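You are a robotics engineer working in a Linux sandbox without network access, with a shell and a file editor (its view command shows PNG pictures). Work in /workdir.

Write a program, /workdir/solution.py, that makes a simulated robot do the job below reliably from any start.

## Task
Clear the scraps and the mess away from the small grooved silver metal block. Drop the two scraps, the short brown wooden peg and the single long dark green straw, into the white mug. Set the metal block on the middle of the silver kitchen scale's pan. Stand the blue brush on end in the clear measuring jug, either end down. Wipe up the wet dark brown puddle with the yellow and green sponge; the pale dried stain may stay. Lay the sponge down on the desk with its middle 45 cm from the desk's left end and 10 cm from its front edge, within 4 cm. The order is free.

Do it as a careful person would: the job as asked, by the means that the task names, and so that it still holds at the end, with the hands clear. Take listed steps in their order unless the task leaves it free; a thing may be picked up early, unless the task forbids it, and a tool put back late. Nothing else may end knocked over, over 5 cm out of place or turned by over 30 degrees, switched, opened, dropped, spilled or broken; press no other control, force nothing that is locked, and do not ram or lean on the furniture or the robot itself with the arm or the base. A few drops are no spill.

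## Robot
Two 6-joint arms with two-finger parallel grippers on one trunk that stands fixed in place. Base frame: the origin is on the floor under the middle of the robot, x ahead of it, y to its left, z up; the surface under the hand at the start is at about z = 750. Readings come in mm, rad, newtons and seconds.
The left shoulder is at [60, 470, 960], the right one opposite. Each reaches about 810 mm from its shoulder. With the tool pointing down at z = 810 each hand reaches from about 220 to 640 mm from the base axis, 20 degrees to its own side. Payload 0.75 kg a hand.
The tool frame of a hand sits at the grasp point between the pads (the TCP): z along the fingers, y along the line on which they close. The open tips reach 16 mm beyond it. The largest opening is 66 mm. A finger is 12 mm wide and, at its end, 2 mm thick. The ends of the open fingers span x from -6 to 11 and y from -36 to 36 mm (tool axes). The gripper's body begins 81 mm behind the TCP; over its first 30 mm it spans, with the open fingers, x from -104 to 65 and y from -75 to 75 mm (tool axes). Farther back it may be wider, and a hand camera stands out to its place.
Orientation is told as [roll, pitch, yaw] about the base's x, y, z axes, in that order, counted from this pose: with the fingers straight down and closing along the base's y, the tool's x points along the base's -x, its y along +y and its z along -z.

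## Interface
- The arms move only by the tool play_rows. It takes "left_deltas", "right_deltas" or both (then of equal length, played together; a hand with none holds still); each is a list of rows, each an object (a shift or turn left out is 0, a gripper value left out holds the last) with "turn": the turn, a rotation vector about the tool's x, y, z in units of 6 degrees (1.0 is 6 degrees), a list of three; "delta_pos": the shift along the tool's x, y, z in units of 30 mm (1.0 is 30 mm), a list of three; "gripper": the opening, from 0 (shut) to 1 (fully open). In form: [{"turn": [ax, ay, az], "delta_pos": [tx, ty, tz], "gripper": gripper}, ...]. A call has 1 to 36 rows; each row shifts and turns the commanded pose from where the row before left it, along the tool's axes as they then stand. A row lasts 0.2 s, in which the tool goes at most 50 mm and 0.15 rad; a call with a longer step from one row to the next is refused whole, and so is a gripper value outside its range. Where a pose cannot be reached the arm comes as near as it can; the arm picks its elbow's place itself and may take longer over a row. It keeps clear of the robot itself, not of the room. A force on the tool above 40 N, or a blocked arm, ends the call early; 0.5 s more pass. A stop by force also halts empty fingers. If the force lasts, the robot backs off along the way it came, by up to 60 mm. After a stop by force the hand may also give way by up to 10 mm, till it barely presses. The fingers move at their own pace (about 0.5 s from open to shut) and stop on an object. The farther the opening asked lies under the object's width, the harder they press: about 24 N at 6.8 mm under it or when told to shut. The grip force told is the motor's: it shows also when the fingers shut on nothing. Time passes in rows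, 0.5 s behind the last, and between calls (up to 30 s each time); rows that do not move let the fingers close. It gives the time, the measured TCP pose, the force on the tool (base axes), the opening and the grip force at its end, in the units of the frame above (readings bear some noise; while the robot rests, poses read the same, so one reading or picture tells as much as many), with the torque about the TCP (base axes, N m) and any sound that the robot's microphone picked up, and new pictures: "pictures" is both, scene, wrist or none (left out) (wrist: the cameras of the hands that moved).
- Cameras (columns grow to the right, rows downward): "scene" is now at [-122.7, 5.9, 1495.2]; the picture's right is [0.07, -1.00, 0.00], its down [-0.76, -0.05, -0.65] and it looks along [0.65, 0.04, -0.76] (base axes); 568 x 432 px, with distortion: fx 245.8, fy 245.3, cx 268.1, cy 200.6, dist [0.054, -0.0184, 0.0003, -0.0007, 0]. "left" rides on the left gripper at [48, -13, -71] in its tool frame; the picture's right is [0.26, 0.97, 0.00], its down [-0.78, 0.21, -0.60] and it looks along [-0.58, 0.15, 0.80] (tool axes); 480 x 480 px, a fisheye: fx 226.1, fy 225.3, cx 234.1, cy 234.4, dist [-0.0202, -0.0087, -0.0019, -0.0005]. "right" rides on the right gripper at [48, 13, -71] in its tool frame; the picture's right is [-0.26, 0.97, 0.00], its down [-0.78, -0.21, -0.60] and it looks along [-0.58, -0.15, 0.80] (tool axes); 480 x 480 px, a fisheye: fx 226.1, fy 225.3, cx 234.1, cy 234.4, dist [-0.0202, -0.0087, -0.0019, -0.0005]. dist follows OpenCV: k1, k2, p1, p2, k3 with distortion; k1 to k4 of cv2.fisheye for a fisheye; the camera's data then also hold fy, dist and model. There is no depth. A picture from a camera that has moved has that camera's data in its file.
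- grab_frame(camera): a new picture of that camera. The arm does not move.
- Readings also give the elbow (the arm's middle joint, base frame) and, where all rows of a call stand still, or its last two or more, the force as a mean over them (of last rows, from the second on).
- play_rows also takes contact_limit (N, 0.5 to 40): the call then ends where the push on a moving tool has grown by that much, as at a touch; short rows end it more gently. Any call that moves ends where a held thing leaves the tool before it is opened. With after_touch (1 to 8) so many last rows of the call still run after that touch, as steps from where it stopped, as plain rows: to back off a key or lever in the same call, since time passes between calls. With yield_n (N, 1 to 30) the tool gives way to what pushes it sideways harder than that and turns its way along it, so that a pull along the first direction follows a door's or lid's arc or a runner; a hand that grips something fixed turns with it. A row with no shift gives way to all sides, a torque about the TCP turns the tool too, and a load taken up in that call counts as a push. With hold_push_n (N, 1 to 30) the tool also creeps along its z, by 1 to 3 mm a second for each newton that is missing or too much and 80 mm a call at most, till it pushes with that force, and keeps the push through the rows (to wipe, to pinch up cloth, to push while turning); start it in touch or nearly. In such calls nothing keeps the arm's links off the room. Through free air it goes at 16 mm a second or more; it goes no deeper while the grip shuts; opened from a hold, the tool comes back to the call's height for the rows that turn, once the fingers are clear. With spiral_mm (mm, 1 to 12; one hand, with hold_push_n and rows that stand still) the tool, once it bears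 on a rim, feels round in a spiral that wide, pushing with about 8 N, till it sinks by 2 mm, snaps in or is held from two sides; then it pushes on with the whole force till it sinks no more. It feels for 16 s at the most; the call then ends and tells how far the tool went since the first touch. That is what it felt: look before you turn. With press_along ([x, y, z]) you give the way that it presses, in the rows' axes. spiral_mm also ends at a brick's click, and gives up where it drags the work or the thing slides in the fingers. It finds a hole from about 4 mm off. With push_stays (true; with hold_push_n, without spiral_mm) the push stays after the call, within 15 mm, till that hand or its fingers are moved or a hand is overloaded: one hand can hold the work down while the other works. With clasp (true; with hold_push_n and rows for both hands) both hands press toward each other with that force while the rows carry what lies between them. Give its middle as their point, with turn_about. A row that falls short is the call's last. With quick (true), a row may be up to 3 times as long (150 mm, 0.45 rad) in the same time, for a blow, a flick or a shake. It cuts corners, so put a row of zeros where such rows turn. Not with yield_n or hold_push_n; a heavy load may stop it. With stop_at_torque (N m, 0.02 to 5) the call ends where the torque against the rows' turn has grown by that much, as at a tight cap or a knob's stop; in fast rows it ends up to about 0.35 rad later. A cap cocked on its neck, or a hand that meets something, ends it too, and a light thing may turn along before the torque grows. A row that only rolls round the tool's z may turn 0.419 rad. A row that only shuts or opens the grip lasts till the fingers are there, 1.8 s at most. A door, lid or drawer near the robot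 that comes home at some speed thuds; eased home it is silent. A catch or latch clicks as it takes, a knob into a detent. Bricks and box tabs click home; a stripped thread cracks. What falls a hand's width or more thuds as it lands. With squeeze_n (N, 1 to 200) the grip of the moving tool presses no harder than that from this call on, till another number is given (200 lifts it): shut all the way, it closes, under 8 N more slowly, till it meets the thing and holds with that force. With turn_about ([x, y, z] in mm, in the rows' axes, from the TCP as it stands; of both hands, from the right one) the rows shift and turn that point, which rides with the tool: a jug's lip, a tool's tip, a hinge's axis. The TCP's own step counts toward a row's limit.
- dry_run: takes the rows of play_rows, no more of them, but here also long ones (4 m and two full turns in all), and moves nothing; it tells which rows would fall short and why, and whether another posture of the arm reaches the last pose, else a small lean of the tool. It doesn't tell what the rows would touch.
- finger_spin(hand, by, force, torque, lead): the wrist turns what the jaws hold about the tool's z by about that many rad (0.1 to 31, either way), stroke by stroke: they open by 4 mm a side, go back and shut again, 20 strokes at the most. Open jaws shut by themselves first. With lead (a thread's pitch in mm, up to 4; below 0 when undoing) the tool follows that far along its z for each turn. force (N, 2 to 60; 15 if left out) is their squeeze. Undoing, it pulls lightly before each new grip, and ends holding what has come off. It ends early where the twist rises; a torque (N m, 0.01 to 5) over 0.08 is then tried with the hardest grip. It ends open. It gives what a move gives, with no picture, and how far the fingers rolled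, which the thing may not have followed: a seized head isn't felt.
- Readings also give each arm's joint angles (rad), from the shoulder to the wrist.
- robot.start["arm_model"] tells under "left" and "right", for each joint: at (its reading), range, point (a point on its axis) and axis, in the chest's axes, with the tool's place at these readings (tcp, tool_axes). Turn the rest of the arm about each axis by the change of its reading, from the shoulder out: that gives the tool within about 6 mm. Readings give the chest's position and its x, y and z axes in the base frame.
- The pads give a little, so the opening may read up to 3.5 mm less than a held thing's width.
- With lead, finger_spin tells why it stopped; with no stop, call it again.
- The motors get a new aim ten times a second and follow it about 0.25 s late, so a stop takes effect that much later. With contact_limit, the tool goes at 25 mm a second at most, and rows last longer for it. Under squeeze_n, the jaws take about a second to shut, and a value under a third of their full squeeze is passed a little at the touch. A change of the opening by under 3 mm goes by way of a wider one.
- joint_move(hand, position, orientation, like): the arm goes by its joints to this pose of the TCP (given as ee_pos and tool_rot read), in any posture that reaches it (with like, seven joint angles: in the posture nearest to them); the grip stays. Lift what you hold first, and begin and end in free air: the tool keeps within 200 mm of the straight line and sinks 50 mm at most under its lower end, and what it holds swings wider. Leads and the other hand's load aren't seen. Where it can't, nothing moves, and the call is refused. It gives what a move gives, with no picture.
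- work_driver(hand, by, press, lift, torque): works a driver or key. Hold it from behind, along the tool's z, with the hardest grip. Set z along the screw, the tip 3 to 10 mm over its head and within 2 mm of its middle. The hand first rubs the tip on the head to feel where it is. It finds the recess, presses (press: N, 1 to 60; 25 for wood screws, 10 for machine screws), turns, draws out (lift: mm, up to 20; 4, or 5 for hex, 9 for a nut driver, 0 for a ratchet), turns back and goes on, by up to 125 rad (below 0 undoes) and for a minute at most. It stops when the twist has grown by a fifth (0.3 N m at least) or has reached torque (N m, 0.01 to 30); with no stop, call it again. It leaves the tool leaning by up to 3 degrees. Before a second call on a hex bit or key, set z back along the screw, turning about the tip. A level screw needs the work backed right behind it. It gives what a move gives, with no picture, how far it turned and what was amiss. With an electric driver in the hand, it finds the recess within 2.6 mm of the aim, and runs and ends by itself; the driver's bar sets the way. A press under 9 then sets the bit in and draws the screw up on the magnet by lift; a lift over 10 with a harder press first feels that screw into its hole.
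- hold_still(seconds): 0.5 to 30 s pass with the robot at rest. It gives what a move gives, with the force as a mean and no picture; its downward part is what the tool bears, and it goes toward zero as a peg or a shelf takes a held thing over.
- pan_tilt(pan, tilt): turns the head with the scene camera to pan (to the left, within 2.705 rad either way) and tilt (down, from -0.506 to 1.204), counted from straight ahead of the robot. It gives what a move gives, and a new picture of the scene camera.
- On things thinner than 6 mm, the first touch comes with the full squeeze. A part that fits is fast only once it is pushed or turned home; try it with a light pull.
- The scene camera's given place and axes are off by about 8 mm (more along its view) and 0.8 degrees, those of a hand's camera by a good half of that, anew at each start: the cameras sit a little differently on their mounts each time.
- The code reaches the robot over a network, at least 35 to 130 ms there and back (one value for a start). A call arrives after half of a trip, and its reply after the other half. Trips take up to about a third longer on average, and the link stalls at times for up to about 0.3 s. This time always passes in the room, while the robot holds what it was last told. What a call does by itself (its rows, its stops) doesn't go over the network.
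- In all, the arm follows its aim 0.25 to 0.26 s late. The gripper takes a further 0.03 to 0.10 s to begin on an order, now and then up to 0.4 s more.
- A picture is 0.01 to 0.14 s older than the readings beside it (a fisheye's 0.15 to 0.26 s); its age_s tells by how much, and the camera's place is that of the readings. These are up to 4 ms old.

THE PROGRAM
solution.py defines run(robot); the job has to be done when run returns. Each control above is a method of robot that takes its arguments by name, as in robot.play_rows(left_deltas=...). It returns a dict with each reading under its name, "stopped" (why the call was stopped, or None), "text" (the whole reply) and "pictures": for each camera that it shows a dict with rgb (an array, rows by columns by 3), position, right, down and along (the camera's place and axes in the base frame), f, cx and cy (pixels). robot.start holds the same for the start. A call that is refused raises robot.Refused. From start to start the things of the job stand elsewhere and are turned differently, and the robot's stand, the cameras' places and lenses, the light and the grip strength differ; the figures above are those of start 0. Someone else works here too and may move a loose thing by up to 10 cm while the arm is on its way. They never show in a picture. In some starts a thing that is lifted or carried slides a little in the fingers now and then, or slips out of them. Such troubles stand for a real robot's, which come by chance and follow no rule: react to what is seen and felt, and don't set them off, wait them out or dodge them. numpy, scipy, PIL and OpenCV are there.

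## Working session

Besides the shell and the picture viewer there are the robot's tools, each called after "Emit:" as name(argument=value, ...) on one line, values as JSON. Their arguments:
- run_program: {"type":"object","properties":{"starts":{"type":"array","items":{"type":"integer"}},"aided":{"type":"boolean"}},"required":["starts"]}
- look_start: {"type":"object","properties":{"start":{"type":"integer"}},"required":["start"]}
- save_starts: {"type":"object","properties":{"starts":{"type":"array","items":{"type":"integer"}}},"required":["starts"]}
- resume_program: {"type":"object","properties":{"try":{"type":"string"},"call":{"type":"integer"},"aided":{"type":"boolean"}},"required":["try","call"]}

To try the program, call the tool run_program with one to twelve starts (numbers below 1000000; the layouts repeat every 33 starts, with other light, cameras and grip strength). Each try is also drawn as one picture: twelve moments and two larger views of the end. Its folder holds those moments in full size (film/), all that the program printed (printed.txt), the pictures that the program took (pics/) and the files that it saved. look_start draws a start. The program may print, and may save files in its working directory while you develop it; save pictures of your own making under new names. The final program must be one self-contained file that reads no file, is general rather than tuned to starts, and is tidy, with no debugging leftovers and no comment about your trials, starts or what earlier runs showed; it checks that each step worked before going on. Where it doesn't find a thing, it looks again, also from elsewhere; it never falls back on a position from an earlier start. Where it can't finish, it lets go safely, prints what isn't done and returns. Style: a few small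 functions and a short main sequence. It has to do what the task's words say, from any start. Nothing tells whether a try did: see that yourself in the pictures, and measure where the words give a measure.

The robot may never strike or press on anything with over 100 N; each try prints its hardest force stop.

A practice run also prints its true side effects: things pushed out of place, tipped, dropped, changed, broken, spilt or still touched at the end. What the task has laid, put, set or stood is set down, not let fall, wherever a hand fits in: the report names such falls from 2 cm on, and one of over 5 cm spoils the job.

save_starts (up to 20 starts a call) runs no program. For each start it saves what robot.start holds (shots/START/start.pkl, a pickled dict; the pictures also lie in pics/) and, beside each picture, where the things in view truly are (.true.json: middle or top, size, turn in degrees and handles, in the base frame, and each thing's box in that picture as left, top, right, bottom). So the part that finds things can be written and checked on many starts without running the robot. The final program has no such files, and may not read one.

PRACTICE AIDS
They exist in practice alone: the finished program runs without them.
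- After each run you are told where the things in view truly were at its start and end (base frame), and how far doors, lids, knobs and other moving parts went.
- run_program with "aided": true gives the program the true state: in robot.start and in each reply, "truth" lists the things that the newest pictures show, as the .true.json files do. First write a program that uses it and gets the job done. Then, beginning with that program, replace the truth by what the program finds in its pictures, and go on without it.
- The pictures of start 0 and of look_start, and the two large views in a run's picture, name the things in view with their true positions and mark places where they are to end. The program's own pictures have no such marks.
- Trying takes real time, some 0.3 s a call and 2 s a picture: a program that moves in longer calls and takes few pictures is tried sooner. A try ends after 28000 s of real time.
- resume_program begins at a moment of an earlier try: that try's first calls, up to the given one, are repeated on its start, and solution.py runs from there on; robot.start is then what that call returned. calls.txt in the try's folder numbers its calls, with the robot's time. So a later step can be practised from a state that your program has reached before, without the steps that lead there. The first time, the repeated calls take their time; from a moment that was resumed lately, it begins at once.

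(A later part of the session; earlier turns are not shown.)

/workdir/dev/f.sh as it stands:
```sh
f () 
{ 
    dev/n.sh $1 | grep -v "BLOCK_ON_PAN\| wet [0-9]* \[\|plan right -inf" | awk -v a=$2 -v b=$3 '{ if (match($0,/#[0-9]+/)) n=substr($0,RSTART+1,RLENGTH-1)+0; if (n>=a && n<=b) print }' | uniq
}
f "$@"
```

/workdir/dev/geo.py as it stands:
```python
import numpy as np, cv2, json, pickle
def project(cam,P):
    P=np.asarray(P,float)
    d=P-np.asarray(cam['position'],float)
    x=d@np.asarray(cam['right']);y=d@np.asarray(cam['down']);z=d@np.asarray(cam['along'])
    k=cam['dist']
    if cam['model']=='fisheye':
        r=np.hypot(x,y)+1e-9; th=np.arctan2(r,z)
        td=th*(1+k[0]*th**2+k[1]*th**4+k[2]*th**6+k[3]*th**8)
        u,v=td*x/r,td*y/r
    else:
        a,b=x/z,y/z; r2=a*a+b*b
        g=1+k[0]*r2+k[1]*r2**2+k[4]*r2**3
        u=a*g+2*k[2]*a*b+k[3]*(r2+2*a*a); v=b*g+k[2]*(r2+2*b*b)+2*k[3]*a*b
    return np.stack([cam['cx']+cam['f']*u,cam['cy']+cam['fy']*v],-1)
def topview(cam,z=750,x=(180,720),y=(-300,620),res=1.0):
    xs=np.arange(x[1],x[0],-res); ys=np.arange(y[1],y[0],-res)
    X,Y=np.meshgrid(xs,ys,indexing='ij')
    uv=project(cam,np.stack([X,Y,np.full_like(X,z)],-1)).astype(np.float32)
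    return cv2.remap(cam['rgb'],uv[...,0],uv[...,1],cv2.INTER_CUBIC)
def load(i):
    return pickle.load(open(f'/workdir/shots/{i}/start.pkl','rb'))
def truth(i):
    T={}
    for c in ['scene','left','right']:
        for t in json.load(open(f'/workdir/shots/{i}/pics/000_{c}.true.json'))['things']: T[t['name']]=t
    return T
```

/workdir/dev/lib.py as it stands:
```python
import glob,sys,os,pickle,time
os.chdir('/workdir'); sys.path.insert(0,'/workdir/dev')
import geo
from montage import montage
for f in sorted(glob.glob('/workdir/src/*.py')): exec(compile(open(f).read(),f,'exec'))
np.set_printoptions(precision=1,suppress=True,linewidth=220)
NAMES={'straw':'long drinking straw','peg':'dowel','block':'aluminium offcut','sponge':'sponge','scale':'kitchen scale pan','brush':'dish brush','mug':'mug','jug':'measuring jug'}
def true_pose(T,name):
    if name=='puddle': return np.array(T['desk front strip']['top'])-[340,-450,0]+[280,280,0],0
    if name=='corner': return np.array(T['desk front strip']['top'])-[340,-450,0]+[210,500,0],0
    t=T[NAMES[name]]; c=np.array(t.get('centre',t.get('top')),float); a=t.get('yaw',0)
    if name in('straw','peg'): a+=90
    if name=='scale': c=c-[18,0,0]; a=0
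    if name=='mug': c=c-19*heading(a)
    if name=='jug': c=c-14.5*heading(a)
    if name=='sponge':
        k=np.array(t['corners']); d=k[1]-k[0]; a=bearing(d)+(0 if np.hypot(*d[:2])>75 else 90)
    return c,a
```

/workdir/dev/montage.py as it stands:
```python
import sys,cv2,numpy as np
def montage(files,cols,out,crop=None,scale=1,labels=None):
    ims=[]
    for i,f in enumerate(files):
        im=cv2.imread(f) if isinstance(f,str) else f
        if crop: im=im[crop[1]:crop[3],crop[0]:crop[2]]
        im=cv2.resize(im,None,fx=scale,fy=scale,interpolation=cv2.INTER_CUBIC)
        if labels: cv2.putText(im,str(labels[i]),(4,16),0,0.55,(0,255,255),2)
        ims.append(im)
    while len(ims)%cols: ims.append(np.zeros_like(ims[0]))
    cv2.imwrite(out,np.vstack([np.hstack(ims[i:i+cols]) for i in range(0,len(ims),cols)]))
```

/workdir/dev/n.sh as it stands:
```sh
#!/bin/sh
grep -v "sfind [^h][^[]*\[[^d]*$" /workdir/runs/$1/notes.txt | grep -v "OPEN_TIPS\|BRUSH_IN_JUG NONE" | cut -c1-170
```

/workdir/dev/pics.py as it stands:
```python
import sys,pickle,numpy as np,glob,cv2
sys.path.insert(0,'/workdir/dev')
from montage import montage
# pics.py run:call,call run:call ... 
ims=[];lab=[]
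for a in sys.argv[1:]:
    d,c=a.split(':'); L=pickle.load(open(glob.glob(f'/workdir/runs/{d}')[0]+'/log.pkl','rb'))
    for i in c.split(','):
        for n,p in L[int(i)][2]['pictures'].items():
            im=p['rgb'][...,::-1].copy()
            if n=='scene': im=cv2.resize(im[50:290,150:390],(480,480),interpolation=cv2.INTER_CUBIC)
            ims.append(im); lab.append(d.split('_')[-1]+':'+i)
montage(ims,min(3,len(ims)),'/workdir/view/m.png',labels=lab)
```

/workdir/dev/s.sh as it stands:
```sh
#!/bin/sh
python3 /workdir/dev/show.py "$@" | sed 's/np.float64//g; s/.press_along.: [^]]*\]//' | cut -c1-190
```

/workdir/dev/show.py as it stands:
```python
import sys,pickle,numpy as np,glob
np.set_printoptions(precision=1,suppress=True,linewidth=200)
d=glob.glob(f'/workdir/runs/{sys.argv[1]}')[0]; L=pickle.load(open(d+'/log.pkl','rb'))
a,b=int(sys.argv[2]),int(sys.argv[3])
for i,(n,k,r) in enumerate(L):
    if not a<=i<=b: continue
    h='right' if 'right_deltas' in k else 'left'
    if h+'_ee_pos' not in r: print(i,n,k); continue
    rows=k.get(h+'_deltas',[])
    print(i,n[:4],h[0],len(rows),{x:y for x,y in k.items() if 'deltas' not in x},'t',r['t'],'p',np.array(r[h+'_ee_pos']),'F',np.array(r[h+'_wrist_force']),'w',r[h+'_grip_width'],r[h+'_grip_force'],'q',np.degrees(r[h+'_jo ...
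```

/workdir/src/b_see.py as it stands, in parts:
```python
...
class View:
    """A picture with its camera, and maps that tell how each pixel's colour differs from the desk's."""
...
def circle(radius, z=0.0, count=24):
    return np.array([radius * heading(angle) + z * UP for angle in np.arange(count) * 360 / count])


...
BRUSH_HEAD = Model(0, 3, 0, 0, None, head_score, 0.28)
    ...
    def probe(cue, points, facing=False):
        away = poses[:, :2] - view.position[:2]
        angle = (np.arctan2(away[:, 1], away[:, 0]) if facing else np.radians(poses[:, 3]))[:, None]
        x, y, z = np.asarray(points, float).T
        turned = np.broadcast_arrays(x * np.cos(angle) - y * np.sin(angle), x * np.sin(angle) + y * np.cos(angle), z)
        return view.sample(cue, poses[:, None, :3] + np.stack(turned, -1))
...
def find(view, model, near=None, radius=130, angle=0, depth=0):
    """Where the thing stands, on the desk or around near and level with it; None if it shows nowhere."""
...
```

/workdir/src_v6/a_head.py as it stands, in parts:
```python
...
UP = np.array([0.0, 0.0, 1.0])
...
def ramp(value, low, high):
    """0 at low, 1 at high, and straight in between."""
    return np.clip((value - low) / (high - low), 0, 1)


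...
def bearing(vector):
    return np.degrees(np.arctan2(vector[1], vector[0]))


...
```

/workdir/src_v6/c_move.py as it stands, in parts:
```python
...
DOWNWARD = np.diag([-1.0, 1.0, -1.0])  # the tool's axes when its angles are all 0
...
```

```bash
cd /workdir; for s in 151 142; do echo "=== $s"; bash dev/f.sh 031_start$s 0 400 | grep -av "touch\|wfind straw\|MUG_FROM" | cut -c1-140; done
```

```text
=== 151
#3 SURVEY t 4.6 ['block', 'brush', 'peg', 'sponge', 'straw'] wet 202
   plan left 36.64 [352.  156.2 764.8 234.5 -15.    0. ] room 22.57 [  0. 270. -15.   0.]
   #7 wfind block  [361.  188.4 747.2] -44.5 1.54 d [ 5.2 26.9]
   #10 wfind block  [357.6 186.7 741. ] -43.83 1.54 d [ 1.8 25.1]
   #13 wfind block  [428.4 225.9 750. ] -50.33 1.04 d [70.8 39.2]
PRINT #13 the left hand's camera does not show the thing where it was
#16 SURVEY t 33.5 ['block', 'brush', 'peg', 'sponge', 'straw'] wet 202
   plan left -52.87 [421.5 219.1 766.  116.7   0.    0. ] room -13.95 [  0. 160.   0.   0.]
   plan left -75.6 [464.7 222.7 764.8 116.7 -15.    0. ] room -20.07 [  0. 160. -15.   0.]
   plan left -39.88 [459.9 242.8 765.7 116.7  -5.    0. ] room -9.16 [  0. 160.  -5.   0.]
   plan left -43.25 [444.  258.1 766.  116.7   0.    0. ] room -10.78 [  0. 160.   0.   0.]
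   plan left -97.63 [423.7 259.6 766.  -63.3   0.    0. ] room -29.65 [  0. -20.   0.   0.]
   plan left -59.22 [399.1 253.6 766.  246.7   0.    0. ] room -16.53 [  0. 290.   0.   0.]
   plan left -0.8 [384.1 240.4 766.2  66.7   5.    0. ] room 3.6 [  0. 110.   5.   0.]
   plan left 7.45 [372.4 213.  764.8 216.7 -15.    0. ] room 5.96 [  0. 260. -15.   0.]
   plan left 8.83 [382.3 193.3 766.1  36.7  15.    0. ] room 6.34 [ 0. 80. 15.  0.]
   plan left 14.3 [393.1 174.4 764.2 206.7 -20.    0. ] room 10.36 [  0. 250. -20.   0.]
   plan left -31.9 [418.6 169.9 765.6  26.7  25.    0. ] room -4.96 [ 0. 70. 25.  0.]
   plan left -61.48 [441.  179.7 765.6 -23.3  25.    0. ] room -12.08 [ 0. 20. 25.  0.]
   plan left -73.92 [458.7 195.6 765.9 -23.3  20.    0. ] room -19.05 [ 0. 20. 20.  0.]
   plan left -73.73 [499.4 221.  765.6 246.7  25.    0. ] room -18.79 [  0. 290.  25.   0.]
   plan left -45.92 [485.3 257.5 765.7 126.7  -5.    0. ] room -12.46 [  0. 170.  -5.   0.]
   plan left -56.54 [462.2 280.5 766.  -33.3   0.    0. ] room -17.46 [ 0. 10.  0.  0.]
   plan left -119.08 [423.7 289.6 766.  -63.3   0.    0. ] room -36.78 [  0. -20.   0.   0.]
   plan left -80.19 [387.1 283.3 766.   36.7   0.    0. ] room -24.95 [ 0. 80.  0.  0.]
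   plan left -1.12 [359.4 256.2 766.   46.7   0.    0. ] room 0.18 [ 0. 90.  0.  0.]
   plan left 20.69 [347.5 216.6 766.2  66.7  10.    0. ] room 13.94 [  0. 110.  10.   0.]
   plan left 24.68 [355.5 176.1 765.7 236.7  -5.    0. ] room 11.7 [  0. 280.  -5.   0.]
   plan left 27.53 [378.9 147.3 764.2 216.7 -20.    0. ] room 19.31 [  0. 260. -20.   0.]
   plan left -44.89 [419.  139.2 765.6  36.7  25.    0. ] room -10.54 [ 0. 80. 25.  0.]
   plan left -70.79 [456.  153.7 765.6 -23.3  25.    0. ] room -16.45 [ 0. 20. 25.  0.]
   plan left -72.34 [484.9 183.  765.6 -53.3  25.    0. ] room -19.04 [  0. -10.  25.   0.]
   plan left -37.49 [422.3 219.4 781.   96.7   0.    0. ] room -7.03 
   #19 wfind block  [414.6 239.7 745.1] -49.67 1.53 d [-8.1 22.8]
   #22 wfind block  [410.3 238.9 742.2] -48.83 1.57 d [-12.3  22. ]
   #25 wfind block  [411.3 230.3 744. ] -51.0 1.35 d [ 0.9 -8.6]
   #28 wfind block  [412.2 229.8 744.2] -52.5 1.36 d [ 1.9 -9.1]
#36 SURVEY t 73.5 ['block', 'brush', 'peg', 'sponge', 'straw'] wet 203
   plan left 7.51 [381.1 189.7 764.8 218.3 -15.    0. ] room 5.96 [  0. 260. -15.   0.]
   #40 wfind block  [390.5 218.7 741.8] -48.67 1.6 d [ 4.3 25. ]
   #43 wfind block  [385.7 219.4 741. ] -47.83 1.55 d [-0.6 25.6]
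   #46 wfind block  [384.2 207.1 737.5] -48.83 1.47 d [ -1.4 -12.3]
   #49 wfind block  [385.8 206.6 739.7] -49.83 1.36 d [  0.1 -12.8]
#59 PICKED block left w 38.6 33.4 offset [-0.4  7.6]
   plan left -208.43 [322.   94.  767.8 -55.1 -15.    0. ] room 21.79 
#70 SURVEY t 136.4 ['block', 'brush', 'peg', 'sponge', 'straw'] wet 203
   plan right 2.39 [316.5  91.7 765.6 119.7  25.    0. ] room 15.82 [  0. 160.  25.   0.]
   #75 wfind block  [299.6 104.6 749.6] -37.83 1.48 d [-14.7   9. ]
   #78 wfind block  [299.8 106.2 748.3] -37.83 1.52 d [-14.4  10.6]
   #81 wfind block  [300.6 104.  747.3] -38.33 1.46 d [ 0.8 -2.2]
#98 PICKED block right w 37.4 32.9 offset [-13.3   7.4]
   plan right 47.28 [401.  -64.5 786.6  50.   25.    0. ] room 68.58 
#108 SURVEY t 196.7 ['block', 'brush', 'peg', 'sponge', 'straw'] wet 203 block off [-7.5  9.3  0. ]
   plan left 34.48 [362.4  72.7 766.  182.    0.    0. ] room 18.58 [ -8. 180.   0.   0.]
   plan right -0.38 [359.   72.6 765.1   2.   30.    0. ] room 9.74 [-8.  0. 30.  0.]
   plan left 34.48 [362.4  72.7 766.  182.    0.    0. ] room 18.58 [ -8. 180.   0.   0.]
   #113 wfind peg  [377.   98.6 750. ] -6.0 0.87 d [ 4.6 18. ]
   #116 wfind peg  [375.5  98.4 750. ] -6.5 0.87 d [ 3.1 17.8]
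   #119 wfind peg  [373.   92.2 750. ] -6.17 0.87 d [-2.5 -6.3]
#126 PICKED peg left w 7.5 33.2 offset [-1.5 15.1]
#141 SURVEY t 252.7 ['block', 'brush', 'sponge', 'straw'] wet 203 block off [-7.4  9.3  0. ]
   plan left 20.0 [346.6 219.5 764.2 -70.5 -20.    0. ] room 10.0 [ 40.   0. -20.   0.]
#161 PICKED straw left w 4.6 32.9 offset [ 3.2 17.8]
   plan left 49.5 [402.1 323.4 902.5 -80.   62.    0. ] room 40.13 
#177 SURVEY t 313.6 ['block', 'brush', 'sponge'] wet 212 block off [-7.5  9.4  0. ]
   plan left -12.53 [428.7 423.5 770.   -8.    0.    0. ] room -4.17 [  0.   0.   0. -28.]
   plan left 26.38 [479.  422.8 768.2  -8.  -20.    0. ] room 12.41 [  0.   0. -20. -28.]
   plan left 32.28 [469.1 445.8 769.7  -8.   -5.    0. ] room 13.87 [  0.   0.  -5. -28.]
   plan left 41.5 [448.4 462.9 770.2  -8.   10.    0. ] room 24.65 [  0.   0.  10. -28.]
   plan left 45.66 [428.7 468.5 770.   -8.    0.    0. ] room 25.82 [  0.   0.   0. -28.]
   plan left 33.3 [406.2 462.5 770.   -8.    0.    0. ] room 13.43 [  0.   0.   0. -28.]
   plan left 31.22 [388.4 446.2 770.2  -8.    5.    0. ] room 12.8 [  0.   0.   5. -28.]
   plan left -22.08 [380.9 423.9 770.2  -8.   10.    0. ] room -4.34 [  0.   0.  10. -28.]
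   plan left -67.54 [388.4 401.2 770.2  -8.    5.    0. ] room -21.99 [  0.   0.   5. -28.]
   plan left -113.21 [412.3 438.2 770.2  -8.    5.    0. ] room -37.22 [ 0.  0.  5. 28.]
   plan left -114.0 [438.9 431.6 769.3  -8.  -10.    0. ] room -36.98 [  0.   0. -10.  28.]
   plan left -95.96 [456.5 383.8 768.2  -8.  -20.    0. ] room -29.96 [  0.   0. -20. -28.]
   plan left -28.21 [473.  400.3 768.2  -8.  -20.    0. ] room -7.39 [  0.   0. -20. -28.]
   plan left 39.8 [509.  422.8 768.2  -8.  -20.    0. ] room 25.84 [  0.   0. -20. -28.]
   plan left 48.37 [495.  460.8 769.7  -8.   -5.    0. ] room 30.62 [  0.   0.  -5. -28.]
   plan left 49.79 [466.2 488.5 770.   -8.    0.    0. ] room 47.48 [  0.   0.   0. -28.]
   plan left 49.75 [428.7 498.5 770.   -8.    0.    0. ] room 53.95 [  0.   0.   0. -28.]
   plan left 49.78 [391.2 488.5 770.   -8.    0.    0. ] room 38.0 [  0.   0.   0. -28.]
   plan left 36.36 [362.4 461.2 770.2  -8.    5.    0. ] room 19.01 [  0.   0.   5. -28.]
   plan left 20.51 [350.9 423.9 770.2  -8.   10.    0. ] room 12.59 [  0.   0.  10. -28.]
   plan left -49.74 [361.  386.4 770.2  -8.   10.    0. ] room -13.16 [  0.   0.  10. -28.]
   plan left -130.35 [397.3 412.3 770.2  -8.    5.    0. ] room -42.94 [ 0.  0.  5. 28.]
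   plan left -166.9 [440.2 401.4 768.8  -8.  -15.    0. ] room -54.12 [  0.   0. -15.  28.]
   plan left -93.63 [479.  411.3 768.2  -8.  -20.    0. ] room -29.21 [  0.   0. -20.  28.]
   plan left 11.3 [498.9 385.3 768.2  -8.  -20.    0. ] room 5.78 [  0.   0. -20. -28.]
   plan left 43.65 [428.5 448.7 793.  232.    0.    0. ] room 29.0 
   #181 wfind sponge  [410.  468.9 750.9] -13.6 0.69 d [-19.5   3.2]
   #184 wfind sponge  [409.  466.3 748.6] -14.4 0.71 d [-20.6   0.6]
   #187 wfind sponge  [414.5 459.9 748.3] -14.0 0.58 d [ 5.6 -6.4]
#196 SURVEY t 359.7 ['block', 'brush', 'sponge'] wet 217 block off [-7.5  9.2  0. ]
   plan left 45.41 [429.1 466.3 770.   -6.4   0.    0. ] room 25.53 [  0.   0.   0. -28.]
   #201 wfind sponge  [403.6 505.1 749.8] -13.6 0.75 d [-25.6  -3.4]
   #204 wfind sponge  [404.7 502.8 745.3] -14.0 0.71 d [-24.4  -5.6]
   #207 wfind sponge  [410.8 495.2 743.5] -13.6 0.59 d [ 6.  -7.6]
   #210 wfind sponge  [412.  496.8 744.5] -14.0 0.62 d [ 7.3 -6. ]
#236 PICKED sponge left w 40.3 6.5 offset [-15.8   2.1]
   plan left 34.14 [328.9  91.6 778.  -54.6   0.    0. ] room 14.14 
   plan left 20.29 [300.6 290.  778.    0.    0.    0. ] room 8.34 
   #248 wet 0
   #259 share 8.52
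   #261 share 4.45
   #264 wet 0
#264 SURVEY t 483.7 ['block', 'brush', 'sponge'] wet 0 block off [-7.2  9.6  0. ] sponge off [ 0.2 -5.7]
   plan left 32.31 [245.4 185.7 766.2 -89.8   5.    0. ] room 35.79 [-70.   0.   5.   0.]
   #269 wfind BRUSH_HANDLE  [239.6 139.8 750. ] -98.13 0.84 d [-5.1 11.7]
   #272 wfind BRUSH_HANDLE  [235.1 137.9 750. ] -97.97 0.83 d [-9.6  9.8]
   #275 wfind BRUSH_HANDLE  [231.1 129.8 750. ] -97.55 0.77 d [-4.  -8.1]
   #278 wfind BRUSH_HANDLE  [231.8 128.4 750. ] -97.8 0.78 d [-3.3 -9.5]
#283 SHORT left  row 1 (row 1: the arm would meet the robot's body; short by 0.0 mm and 0.0 rad)
#287 PICKED brush left w 23.8 32.9 offset [-15.    8.4]
   plan left -6.34 [531.1 124.4 948.9  90.  -85.8   0. ] room -0.09 
   #293 sfind jug  [532.7 123.8 750. ] 0.0 0.58 d [ 1.2 -0.2]
   #294 wfind JUG_FROM_ABOVE  [536.4 132.9 750. ] 0.0 0.36 d [6.4 0.5]
   #294 wfind BRUSH_HEAD  [547.3  83.3 960.6] 270.0 0.38 d [ -5.6 -36.8]
   #298 sfind jug  [532.2 124.2 750. ] 0.0 0.57 d [-0.5  0.4]
   #307 sfind BRUSH_IN_JUG  [569.8 151.1 750. ] 160.8 0.95 d [36.2 23.1]
   #307 wet 0
#307 SURVEY t 555.9 ['block', 'sponge', 'standing brush'] wet 0 block off [-8.1  9.9  0. ] sponge off [-1.6 -5.4]
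PRINT #307 All done.
cpu 107.28
=== 142
#3 SURVEY t 7.3 ['block', 'brush', 'peg', 'sponge', 'straw'] wet 194
   plan left 14.05 [390.5  90.3 764.2 154.3 -20.    0. ] room 11.11 [  0. 200. -20.   0.]
   plan right -19.25 [394.3  83.7 765.6  44.3  25.    0. ] room -0.92 [ 0. 90. 25.  0.]
   plan left 14.05 [390.5  90.3 764.2 154.3 -20.    0. ] room 11.11 [  0. 200. -20.   0.]
   #7 wfind block  [407.5  93.5 741. ] -48.17 1.46 d [10.   6.6]
   #10 wfind block  [403.8  92.5 738. ] -46.0 1.17 d [-3.7 -0.9]
#23 PICKED block left w 38.3 32.8 offset [4.7 5.2]
   plan left -220.37 [334.2  53.1 767.2 -56.7 -20.    0. ] room 8.5 
#35 SURVEY t 73.7 ['block', 'brush', 'peg', 'sponge', 'straw'] wet 194
   plan right 0.42 [324.5  66.5 766.1  23.3  15.    0. ] room 5.85 [ 0. 10. 15.  0.]
   #40 wfind block  [344.1  70.4 742.2] 15.0 1.39 d [18.   3.2]
   #43 wfind block  [336.4  75.1 742.1] 16.67 1.14 d [-7.6  4.7]
#57 PICKED block right w 37.4 33.1 offset [7.1 9.9]
   plan right 48.64 [ 434.4 -119.6  787.1   43.1   15.     0. ] room 28.64 
#67 SURVEY t 126.9 ['block', 'brush', 'peg', 'sponge', 'straw'] wet 194 block off [6.8 5.6 0. ]
   plan left 21.5 [388.9  18.4 764.2 174.3 -20.    0. ] room 11.62 [ -8. 180. -20.   0.]
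   plan right 14.57 [388.9  18.4 764.2 174.3 -20.    0. ] room 11.62 [ -8. 180. -20.   0.]
   plan left 21.5 [388.9  18.4 764.2 174.3 -20.    0. ] room 11.62 [ -8. 180. -20.   0.]
   #71 wfind peg  [417.7  22.8 750. ] -3.5 0.88 d [8.3 0.8]
   #74 wfind peg  [416.5  22.9 750. ] -3.83 0.88 d [-1.2  0.1]
#81 PICKED peg left w 7.5 33.0 offset [11.   6.2]
#93 SOUND heard: thud
#96 SURVEY t 182.1 ['block', 'brush', 'sponge', 'straw'] wet 194 block off [7.2 5.4 0. ]
   plan left 10.52 [342.5 265.4 763.4 109.5 -25.    0. ] room 13.92 [-50. 180. -25.   0.]
#110 PICKED straw left w 4.6 33.0 offset [ 2.2 15.4]
   plan left 49.5 [458.  225.9 908.5 -80.   57.    0. ] room 46.39 
#126 SURVEY t 238.0 ['block', 'brush', 'sponge'] wet 201 block off [7.2 5.6 0. ]
   plan left 48.45 [429.7 396.7 770.   41.4   0.    0. ] room 31.27 [  0.   0.   0. -28.]
   #131 wfind sponge  [418.  425.3 749.4] 38.8 0.79 d [3.3 3.8]
   #134 wfind sponge  [415.9 423.5 748.7] 38.6 0.79 d [-2.  -1.7]
#161 PICKED sponge left w 38.3 6.8 offset [5.4 7.9]
   plan left 14.79 [ 354.4   46.2  778.  -195.1    0.     0. ] room 13.59 
   plan left 29.76 [311.9 241.6 778.  -30.    0.    0. ] room 14.0 
   #174 wet 0
   #187 share 7.88
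   #189 share 4.05
   #192 wet 0
#192 SURVEY t 369.4 ['block', 'brush', 'sponge'] wet 0 block off [6.8 5.6 0. ] sponge off [-20.2  10.4]
   plan left 10.07 [340.   83.1 769.9 -15.   20.    0. ] room 5.66 [ 0.  0. 20. 28.]
   #197 wfind sponge  [346.1  61.3 749.3] -17.6 0.72 d [ 5.1 -2. ]
   #200 wfind sponge  [341.7  61.6 747.7] -17.8 0.6 d [-4.4  0.4]
PRINT #227 the fingers missed the sponge
   #230 wet 0
#230 SURVEY t 434.3 ['block', 'brush', 'sponge'] wet 0 block off [7.1 5.4 0. ] sponge off [-18.3  34.8]
   plan left 28.51 [345.1 106.7 770.  159.    0.    0. ] room 12.0 [  0. 180.   0. -28.]
   #235 wfind sponge  [353.5  86.7 747.4] -22.0 0.71 d [10.6 -0.9]
   #238 wfind sponge  [352.   86.5 743.4] -22.2 0.69 d [-1.5 -0.2]
#267 PICKED sponge left w 38.0 6.3 offset [13.9  5.8]
   plan left 17.7 [353.8  49.  778.  -55.1   0.    0. ] room 5.9 
   #282 share 9.5
   #284 share 4.46
   #287 wet 0
#287 SURVEY t 533.7 ['block', 'brush', 'sponge'] wet 0 block off [7.1 5.4 0. ] sponge off [-11.6   9.8]
   plan left 24.94 [273.3 130.6 766.1 -89.3  15.    0. ] room 20.39 [-70.   0.  15.   0.]
   #292 wfind BRUSH_HANDLE  [285.   62.4 750. ] -92.42 0.83 d [ 5.4 -2.7]
   #295 wfind BRUSH_HANDLE  [281.3  66.9 750. ] -92.58 0.78 d [-3.7  4.5]
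#305 PICKED brush left w 23.8 33.2 offset [5.9 9.6]
   plan left 32.37 [531.1  57.1 951.7 100.  -75.4   0. ] room 17.31 
   #312 sfind jug  [530.6  56.3 750. ] 0.0 0.55 d [-0.6 -0.4]
   #313 wfind JUG_FROM_ABOVE  [547.9  66.3 750. ] 0.0 0.4 d [11.   2.5]
   #313 wfind BRUSH_HEAD  [551.   37.5 966.8] 280.0 0.55 d [ -0.4 -20. ]
   #317 sfind jug  [530.6  56.3 750. ] 0.0 0.56 d [0. 0.]
   #325 sfind BRUSH_IN_JUG  [548.9  89.  750. ] 42.0 0.57 d [18.2 33. ]
   #325 wet 0
#325 SURVEY t 606.3 ['block', 'sponge', 'standing brush'] wet 0 block off [5.9 6.2 0. ] sponge off [-10.7   9.5]
PRINT #325 All done.
cpu 90.51
```

View /workdir/runs/031_start142/film.png

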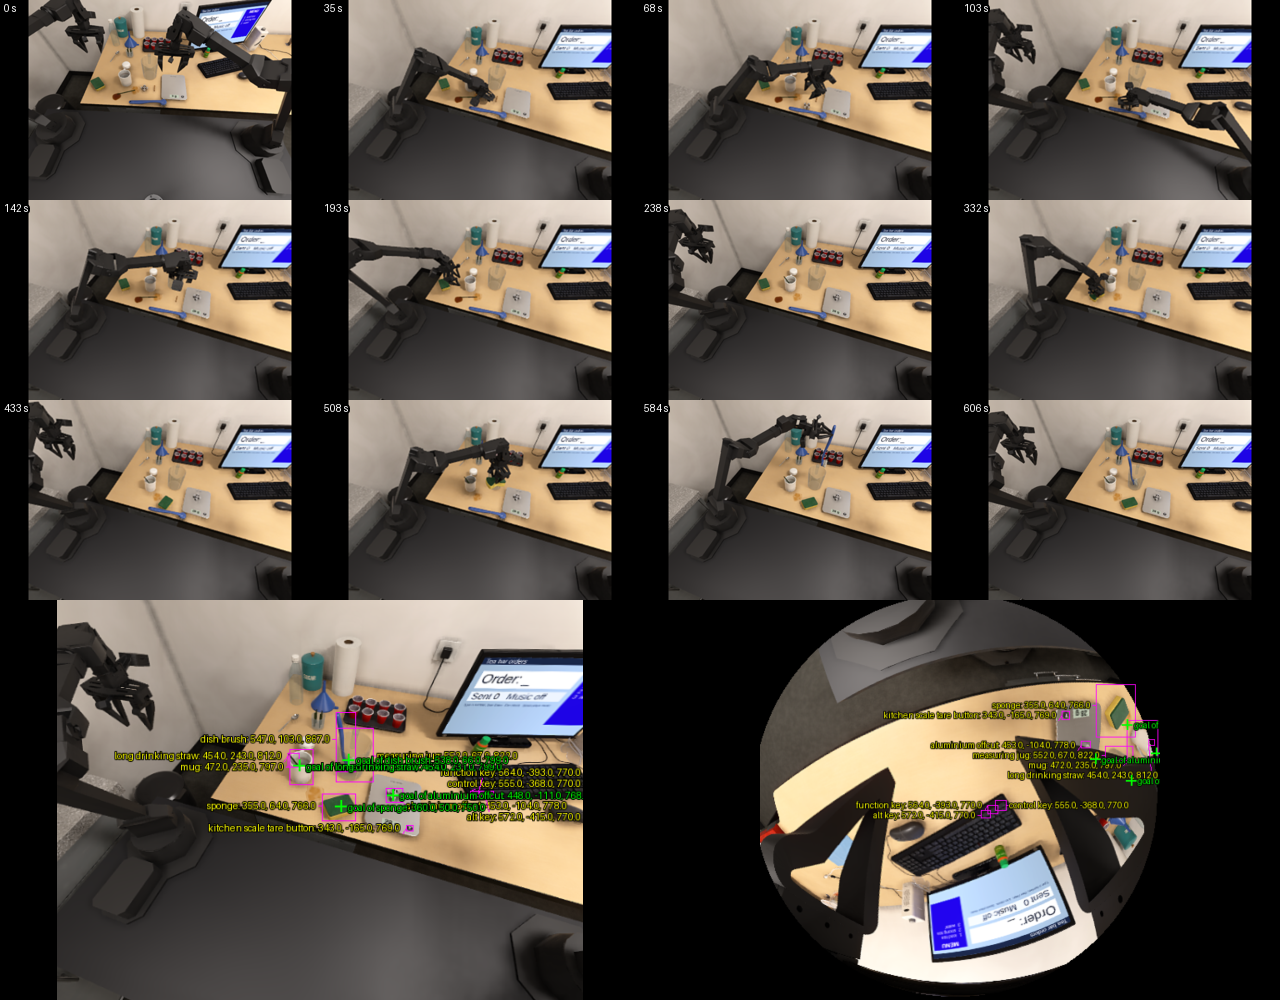

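```bash
cd /workdir; grep -a "BRUSH_HEAD\|JUG_FROM\|-70\. " runs/031_*/notes.txt | cut -c1-150; python dev/pics.py 031_start151:294 031_start142:313 031_start135:$(grep -a BRUSH_HEAD runs/031_start135/notes.txt | head -1 | awk '{print substr($1,2)}')
```

```text
runs/031_start133/notes.txt:   plan left 34.27 [277.2 138.  766.1 -88.9  15.    0. ] room 36.71 [-70.   0.  15.   0.]
runs/031_start133/notes.txt:   plan right -inf [277.4 128.4 764.2 -88.9 -20.    0. ] room 16.54 [-70.   0. -20.   0.]
runs/031_start133/notes.txt:   plan left 34.27 [277.2 138.  766.1 -88.9  15.    0. ] room 36.71 [-70.   0.  15.   0.]
runs/031_start133/notes.txt:   #193 wfind JUG_FROM_ABOVE  [534.3 100.3 750. ] 0.0 0.69 d [-14.3  -1.8]
runs/031_start133/notes.txt:   #193 wfind BRUSH_HEAD  [566.4  73.4 962. ] 280.0 0.55 d [ -1.9 -23. ]
runs/031_start135/notes.txt:   plan left 26.35 [283.3  95.1 766.1 -89.5  15.    0. ] room 21.03 [-70.   0.  15.   0.]
runs/031_start135/notes.txt:   plan right -26.0 [283.4  85.6 764.2 -89.5 -20.    0. ] room 0.53 [-70.   0. -20.   0.]
runs/031_start135/notes.txt:   plan left 26.35 [283.3  95.1 766.1 -89.5  15.    0. ] room 21.03 [-70.   0.  15.   0.]
runs/031_start135/notes.txt:   #208 wfind JUG_FROM_ABOVE  [603.2  66.2 750. ] 0.0 0.66 d [-16.8  -7.1]
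runs/031_start135/notes.txt:   #208 wfind BRUSH_HEAD  [621.7  64.1 968.6] 300.0 0.59 d [  9.1 -19.2]
runs/031_start142/notes.txt:   plan left 24.94 [273.3 130.6 766.1 -89.3  15.    0. ] room 20.39 [-70.   0.  15.   0.]
runs/031_start142/notes.txt:   plan right -inf [273.4 121.  764.2 -89.3 -20.    0. ] room 3.47 [-70.   0. -20.   0.]
runs/031_start142/notes.txt:   plan left 24.94 [273.3 130.6 766.1 -89.3  15.    0. ] room 20.39 [-70.   0.  15.   0.]
runs/031_start142/notes.txt:   #313 wfind JUG_FROM_ABOVE  [547.9  66.3 750. ] 0.0 0.4 d [11.   2.5]
runs/031_start142/notes.txt:   #313 wfind BRUSH_HEAD  [551.   37.5 966.8] 280.0 0.55 d [ -0.4 -20. ]
runs/031_start151/notes.txt:   plan left 32.31 [245.4 185.7 766.2 -89.8   5.    0. ] room 35.79 [-70.   0.   5.   0.]
runs/031_start151/notes.txt:   plan right -inf [245.4 178.9 764.2 -89.8 -20.    0. ] room 22.19 [-70.   0. -20.   0.]
runs/031_start151/notes.txt:   plan left 32.31 [245.4 185.7 766.2 -89.8   5.    0. ] room 35.79 [-70.   0.   5.   0.]
runs/031_start151/notes.txt:   #294 wfind JUG_FROM_ABOVE  [536.4 132.9 750. ] 0.0 0.36 d [6.4 0.5]
runs/031_start151/notes.txt:   #294 wfind BRUSH_HEAD  [547.3  83.3 960.6] 270.0 0.38 d [ -5.6 -36.8]
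```

View /workdir/view/m.png

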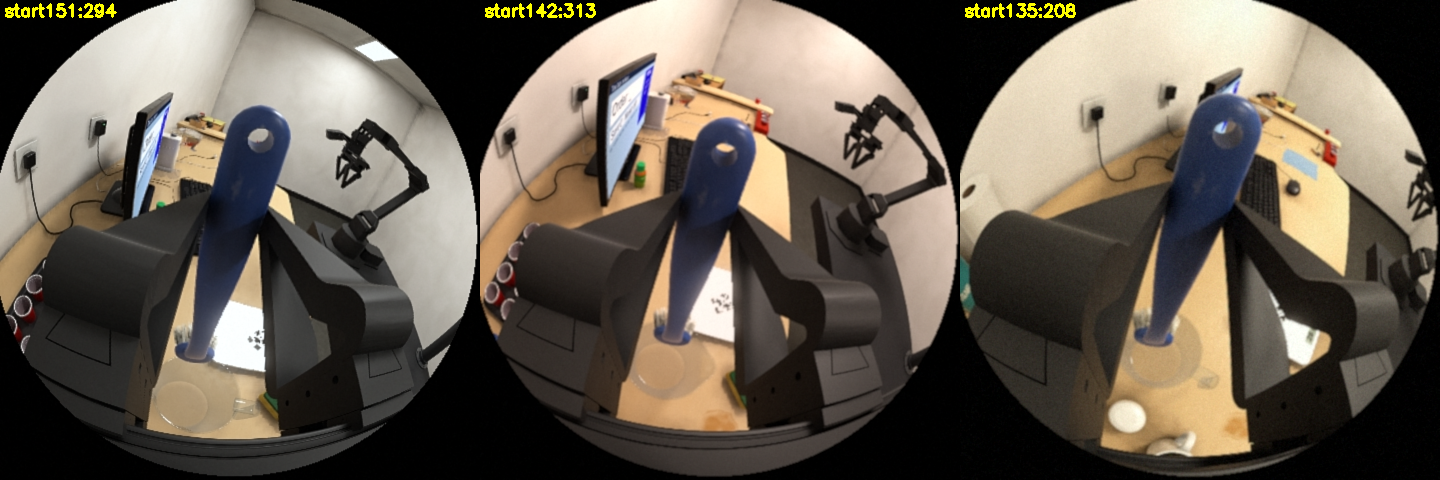

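```bash
cd /workdir; cat > dev/t_jug2.py <<'E'
from lib import *
CASES={'030_start102':(64,),'030_start108':(80,),'030_start109':(84,87),'030_start114':(79,),'030_start140':(78,),'031_start151':(294,),'031_start142':(313,),'031_start135':(208,),'031_start133':(193,)}
def h2(probe):
    def tint(margin):
        oval=circle(1, count=16)[4:13] * [10 + margin, 22 + margin, 0] - [8, 0, 0]
        return (ramp(probe("cool", oval), 0.2, 0.9)*ramp(probe("light",oval),0.2,-0.2)).mean(-1)
    return (tint(-5) + tint(-2) - tint(2) - tint(6)) / 2
for s,cs in CASES.items():
    L=pickle.load(open(f'runs/{s}/log.pkl','rb'))
    for c in cs:
        r=L[c][2]; v=View(r['pictures']['left']); p=L[c-1][2]
        pos=np.array(p['left_ee_pos']); axes=Rotation.from_euler('xyz',p['left_tool_rot']).as_matrix()@DOWNWARD
        ang=bearing(axes[:,2]); exp=pos-175*UP
        a=find(v,BRUSH_HEAD._replace(least=-1),exp,90,ang); b=find(v,BRUSH_HEAD._replace(score=h2,least=-1),exp,90,ang)
        print(s,c,a.at[:2],round(a.score,2),b.at[:2],round(b.score,2))
E
python dev/t_jug2.py; bash dev/s.sh 031_start142 198 228 | cut -c1-170
```

```text
030_start102 64 [625.9  58.8] 0.37 [625.9  58.8] 0.37
030_start108 80 [578.8  90.5] 0.61 [578.8  90.5] 0.61
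030_start109 84 [536.4  62.7] 0.56 [536.4  62.7] 0.56
030_start109 87 [507.3  89.2] 0.54 [507.3  89.2] 0.54
030_start114 79 [574.7  97.2] 0.63 [574.7  97.2] 0.63
030_start140 78 [490.9  97.6] 0.58 [490.9  97.6] 0.58
031_start151 294 [545.9  82.3] 0.37 [546.1  82.3] 0.4
031_start142 313 [555.2  39.1] 0.53 [555.2  39.1] 0.53
031_start135 208 [622.1  65.5] 0.59 [622.1  65.5] 0.59
031_start133 193 [568.2  74.9] 0.55 [568.2  74.9] 0.55
198 play l 1 {} t 388.4 p [341.2  61.2 899.7] F [ 2.4 -7.6  3.7] w 65.8 0.0 q [ 61.  23.  92. -18.  52.  53.] 
199 play l 7 {} t 390.4 p [344.3  59.1 813. ] F [ 0.9 -2.   6.9] w 65.8 0.0 q [ 61.  32.  96. -22.  39.  59.] 
200 grab_frame {'camera': 'left'}
201 play l 3 {'squeeze_n': 200} t 392.5 p [344.   59.4 812.1] F [ 0.8 -2.   6.4] w 65.8 0.1 q [ 61.  32.  96. -22.  39.  59.] 
202 play l 5 {} t 394.1 p [329.1  43.3 832.9] F [-5.1 19.2  2.1] w 65.8 0.1 q [ 70.  44.  72. -34.  76.  60.] 
203 play l 3 {} t 395.2 p [330.   40.3 804.6] F [-6.1 17.8  4.7] w 65.8 0.1 q [ 70.  48.  71. -35.  74.  61.] 
204 play l 10 {'hold_push_n': 2, } t 397.8 p [331.5  38.4 793. ] F [-4.8 15.2  7.8] w 65.5 0.0 q [ 70.  50.  71. -35.  73.  62.] 
205 play l 10 {'hold_push_n': 2, } t 400.4 p [331.8  37.9 792.7] F [-4.8 13.9  7.6] w 65.5 0.1 q [ 70.  50.  71. -35.  73.  62.] 
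206 play l 3 {} t 401.5 p [329.4  42.8 793.9] F [ 4.3 -9.4 -8.5] w 65.8 0.1 q [ 70.  50.  71. -35.  74.  61.] 
207 play l 3 {} t 402.7 p [328.6  43.5 808.8] F [-0.6  1.4 -9.1] w 65.8 0.0 q [ 70.  48.  70. -34.  76.  59.] 
208 play l 1 {} t 403.4 p [328.6  43.4 813.3] F [-0.3 -0.2 -8.2] w 65.8 0.1 q [ 70.  48.  70. -34.  77.  59.] 
209 play l 1 {} t 404.2 p [329.3  43.8 813.7] F [-0.8  1.3 -8.8] w 65.8 0.0 q [ 70.  48.  70. -34.  77.  59.] 
210 play l 1 {} t 405.0 p [334.   48.5 815.9] F [  7.1 -21.5  -6.5] w 65.8 0.0 q [ 70.  47.  72. -34.  76.  59.] 
211 play l 1 {} t 405.8 p [335.6  56.5 813.7] F [  7.5 -21.   -6.9] w 65.8 0.0 q [ 69.  46.  74. -35.  74.  59.] 
212 play l 1 {} t 406.5 p [338.2  64.2 814.4] F [  7.3 -20.5  -6.4] w 65.8 0.0 q [ 69.  45.  76. -35.  73.  59.] 
213 play l 1 {} t 407.3 p [340.3  66.5 812.1] F [  8.1 -20.3  -6.9] w 65.8 0.1 q [ 67.  42.  80. -34.  68.  60.] 
214 play l 1 {} t 408.0 p [340.4  70.9 809.7] F [  7.7 -18.   -5.8] w 65.8 0.1 q [ 66.  40.  84. -33.  63.  61.] 
215 play l 1 {} t 408.8 p [341.7  72.9 807.7] F [  7.4 -16.8  -6.8] w 65.8 0.1 q [ 65.  38.  87. -31.  58.  61.] 
216 play l 1 {} t 409.6 p [342.5  77.1 806.3] F [  7.6 -15.8  -6.7] w 65.8 0.1 q [ 64.  36.  91. -30.  53.  61.] 
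217 play l 1 {} t 410.3 p [343.6  81.4 804.1] F [  8.1 -15.5  -6.9] w 65.8 0.0 q [ 62.  34.  95. -28.  47.  61.] 
218 play l 1 {} t 411.1 p [344.3  84.4 801.6] F [  7.6 -15.2  -7.9] w 65.8 0.0 q [ 61.  32.  98. -26.  42.  60.] 
219 play l 1 {} t 411.9 p [346.3  89.1 799.9] F [  7.3 -14.   -7.3] w 65.8 0.0 q [ 59.  31. 101. -23.  37.  58.] 
220 play l 10 {'hold_push_n': 4, } t 414.5 p [350.3  82.8 792.1] F [ 0.7 -2.8  7.7] w 65.8 0.2 q [ 59.  32. 102. -25.  33.  60.] 
221 play l 10 {'hold_push_n': 4, } t 417.1 p [350.4  83.  787.1] F [-3.4  1.9 10.1] w 66.1 0.0 q [ 59.  32. 102. -25.  32.  61.] 
222 play l 2 {} t 418.0 p [348.1  85.7 787.6] F [ 2.5 -4.6 -4.3] w 66.1 0.2 q [ 59.  32. 102. -24.  33.  59.] 
223 play l 2 {} t 419.0 p [346.7  88.4 794. ] F [ 4.2 -6.8 -7.5] w 66.1 0.2 q [ 59.  31. 102. -23.  35.  58.] 
224 play l 1 {} t 419.7 p [345.9  89.4 796.8] F [ 2.1 -5.7 -8.7] w 66.1 0.1 q [ 59.  31. 102. -23.  36.  58.] 
225 play l 1 {} t 420.5 p [345.5  90.2 798.4] F [ 1.3 -2.7 -8.9] w 65.8 0.0 q [ 59.  30. 102. -23.  36.  57.] 
226 play l 3 {'squeeze_n': 10} t 425.5 p [345.9  90.2 799.8] F [ 2.9 -5.8 -8.1] w 0.0 25.6 q [ 58.  30. 102. -23.  36.  57.] 
227 play l 3 {'squeeze_n': 200} t 427.1 p [346.1  90.1 800.2] F [ 4.  -7.5 -6.2] w 65.5 0.1 q [ 58.  30. 102. -23.  36.  57.] 
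228 play l 6 {} t 428.9 p [345.2  89.1 907. ] F [-0.3 -0.2 -9.2] w 65.5 0.1 q [ 59.  19.  96. -17.  52.  49.] 
```

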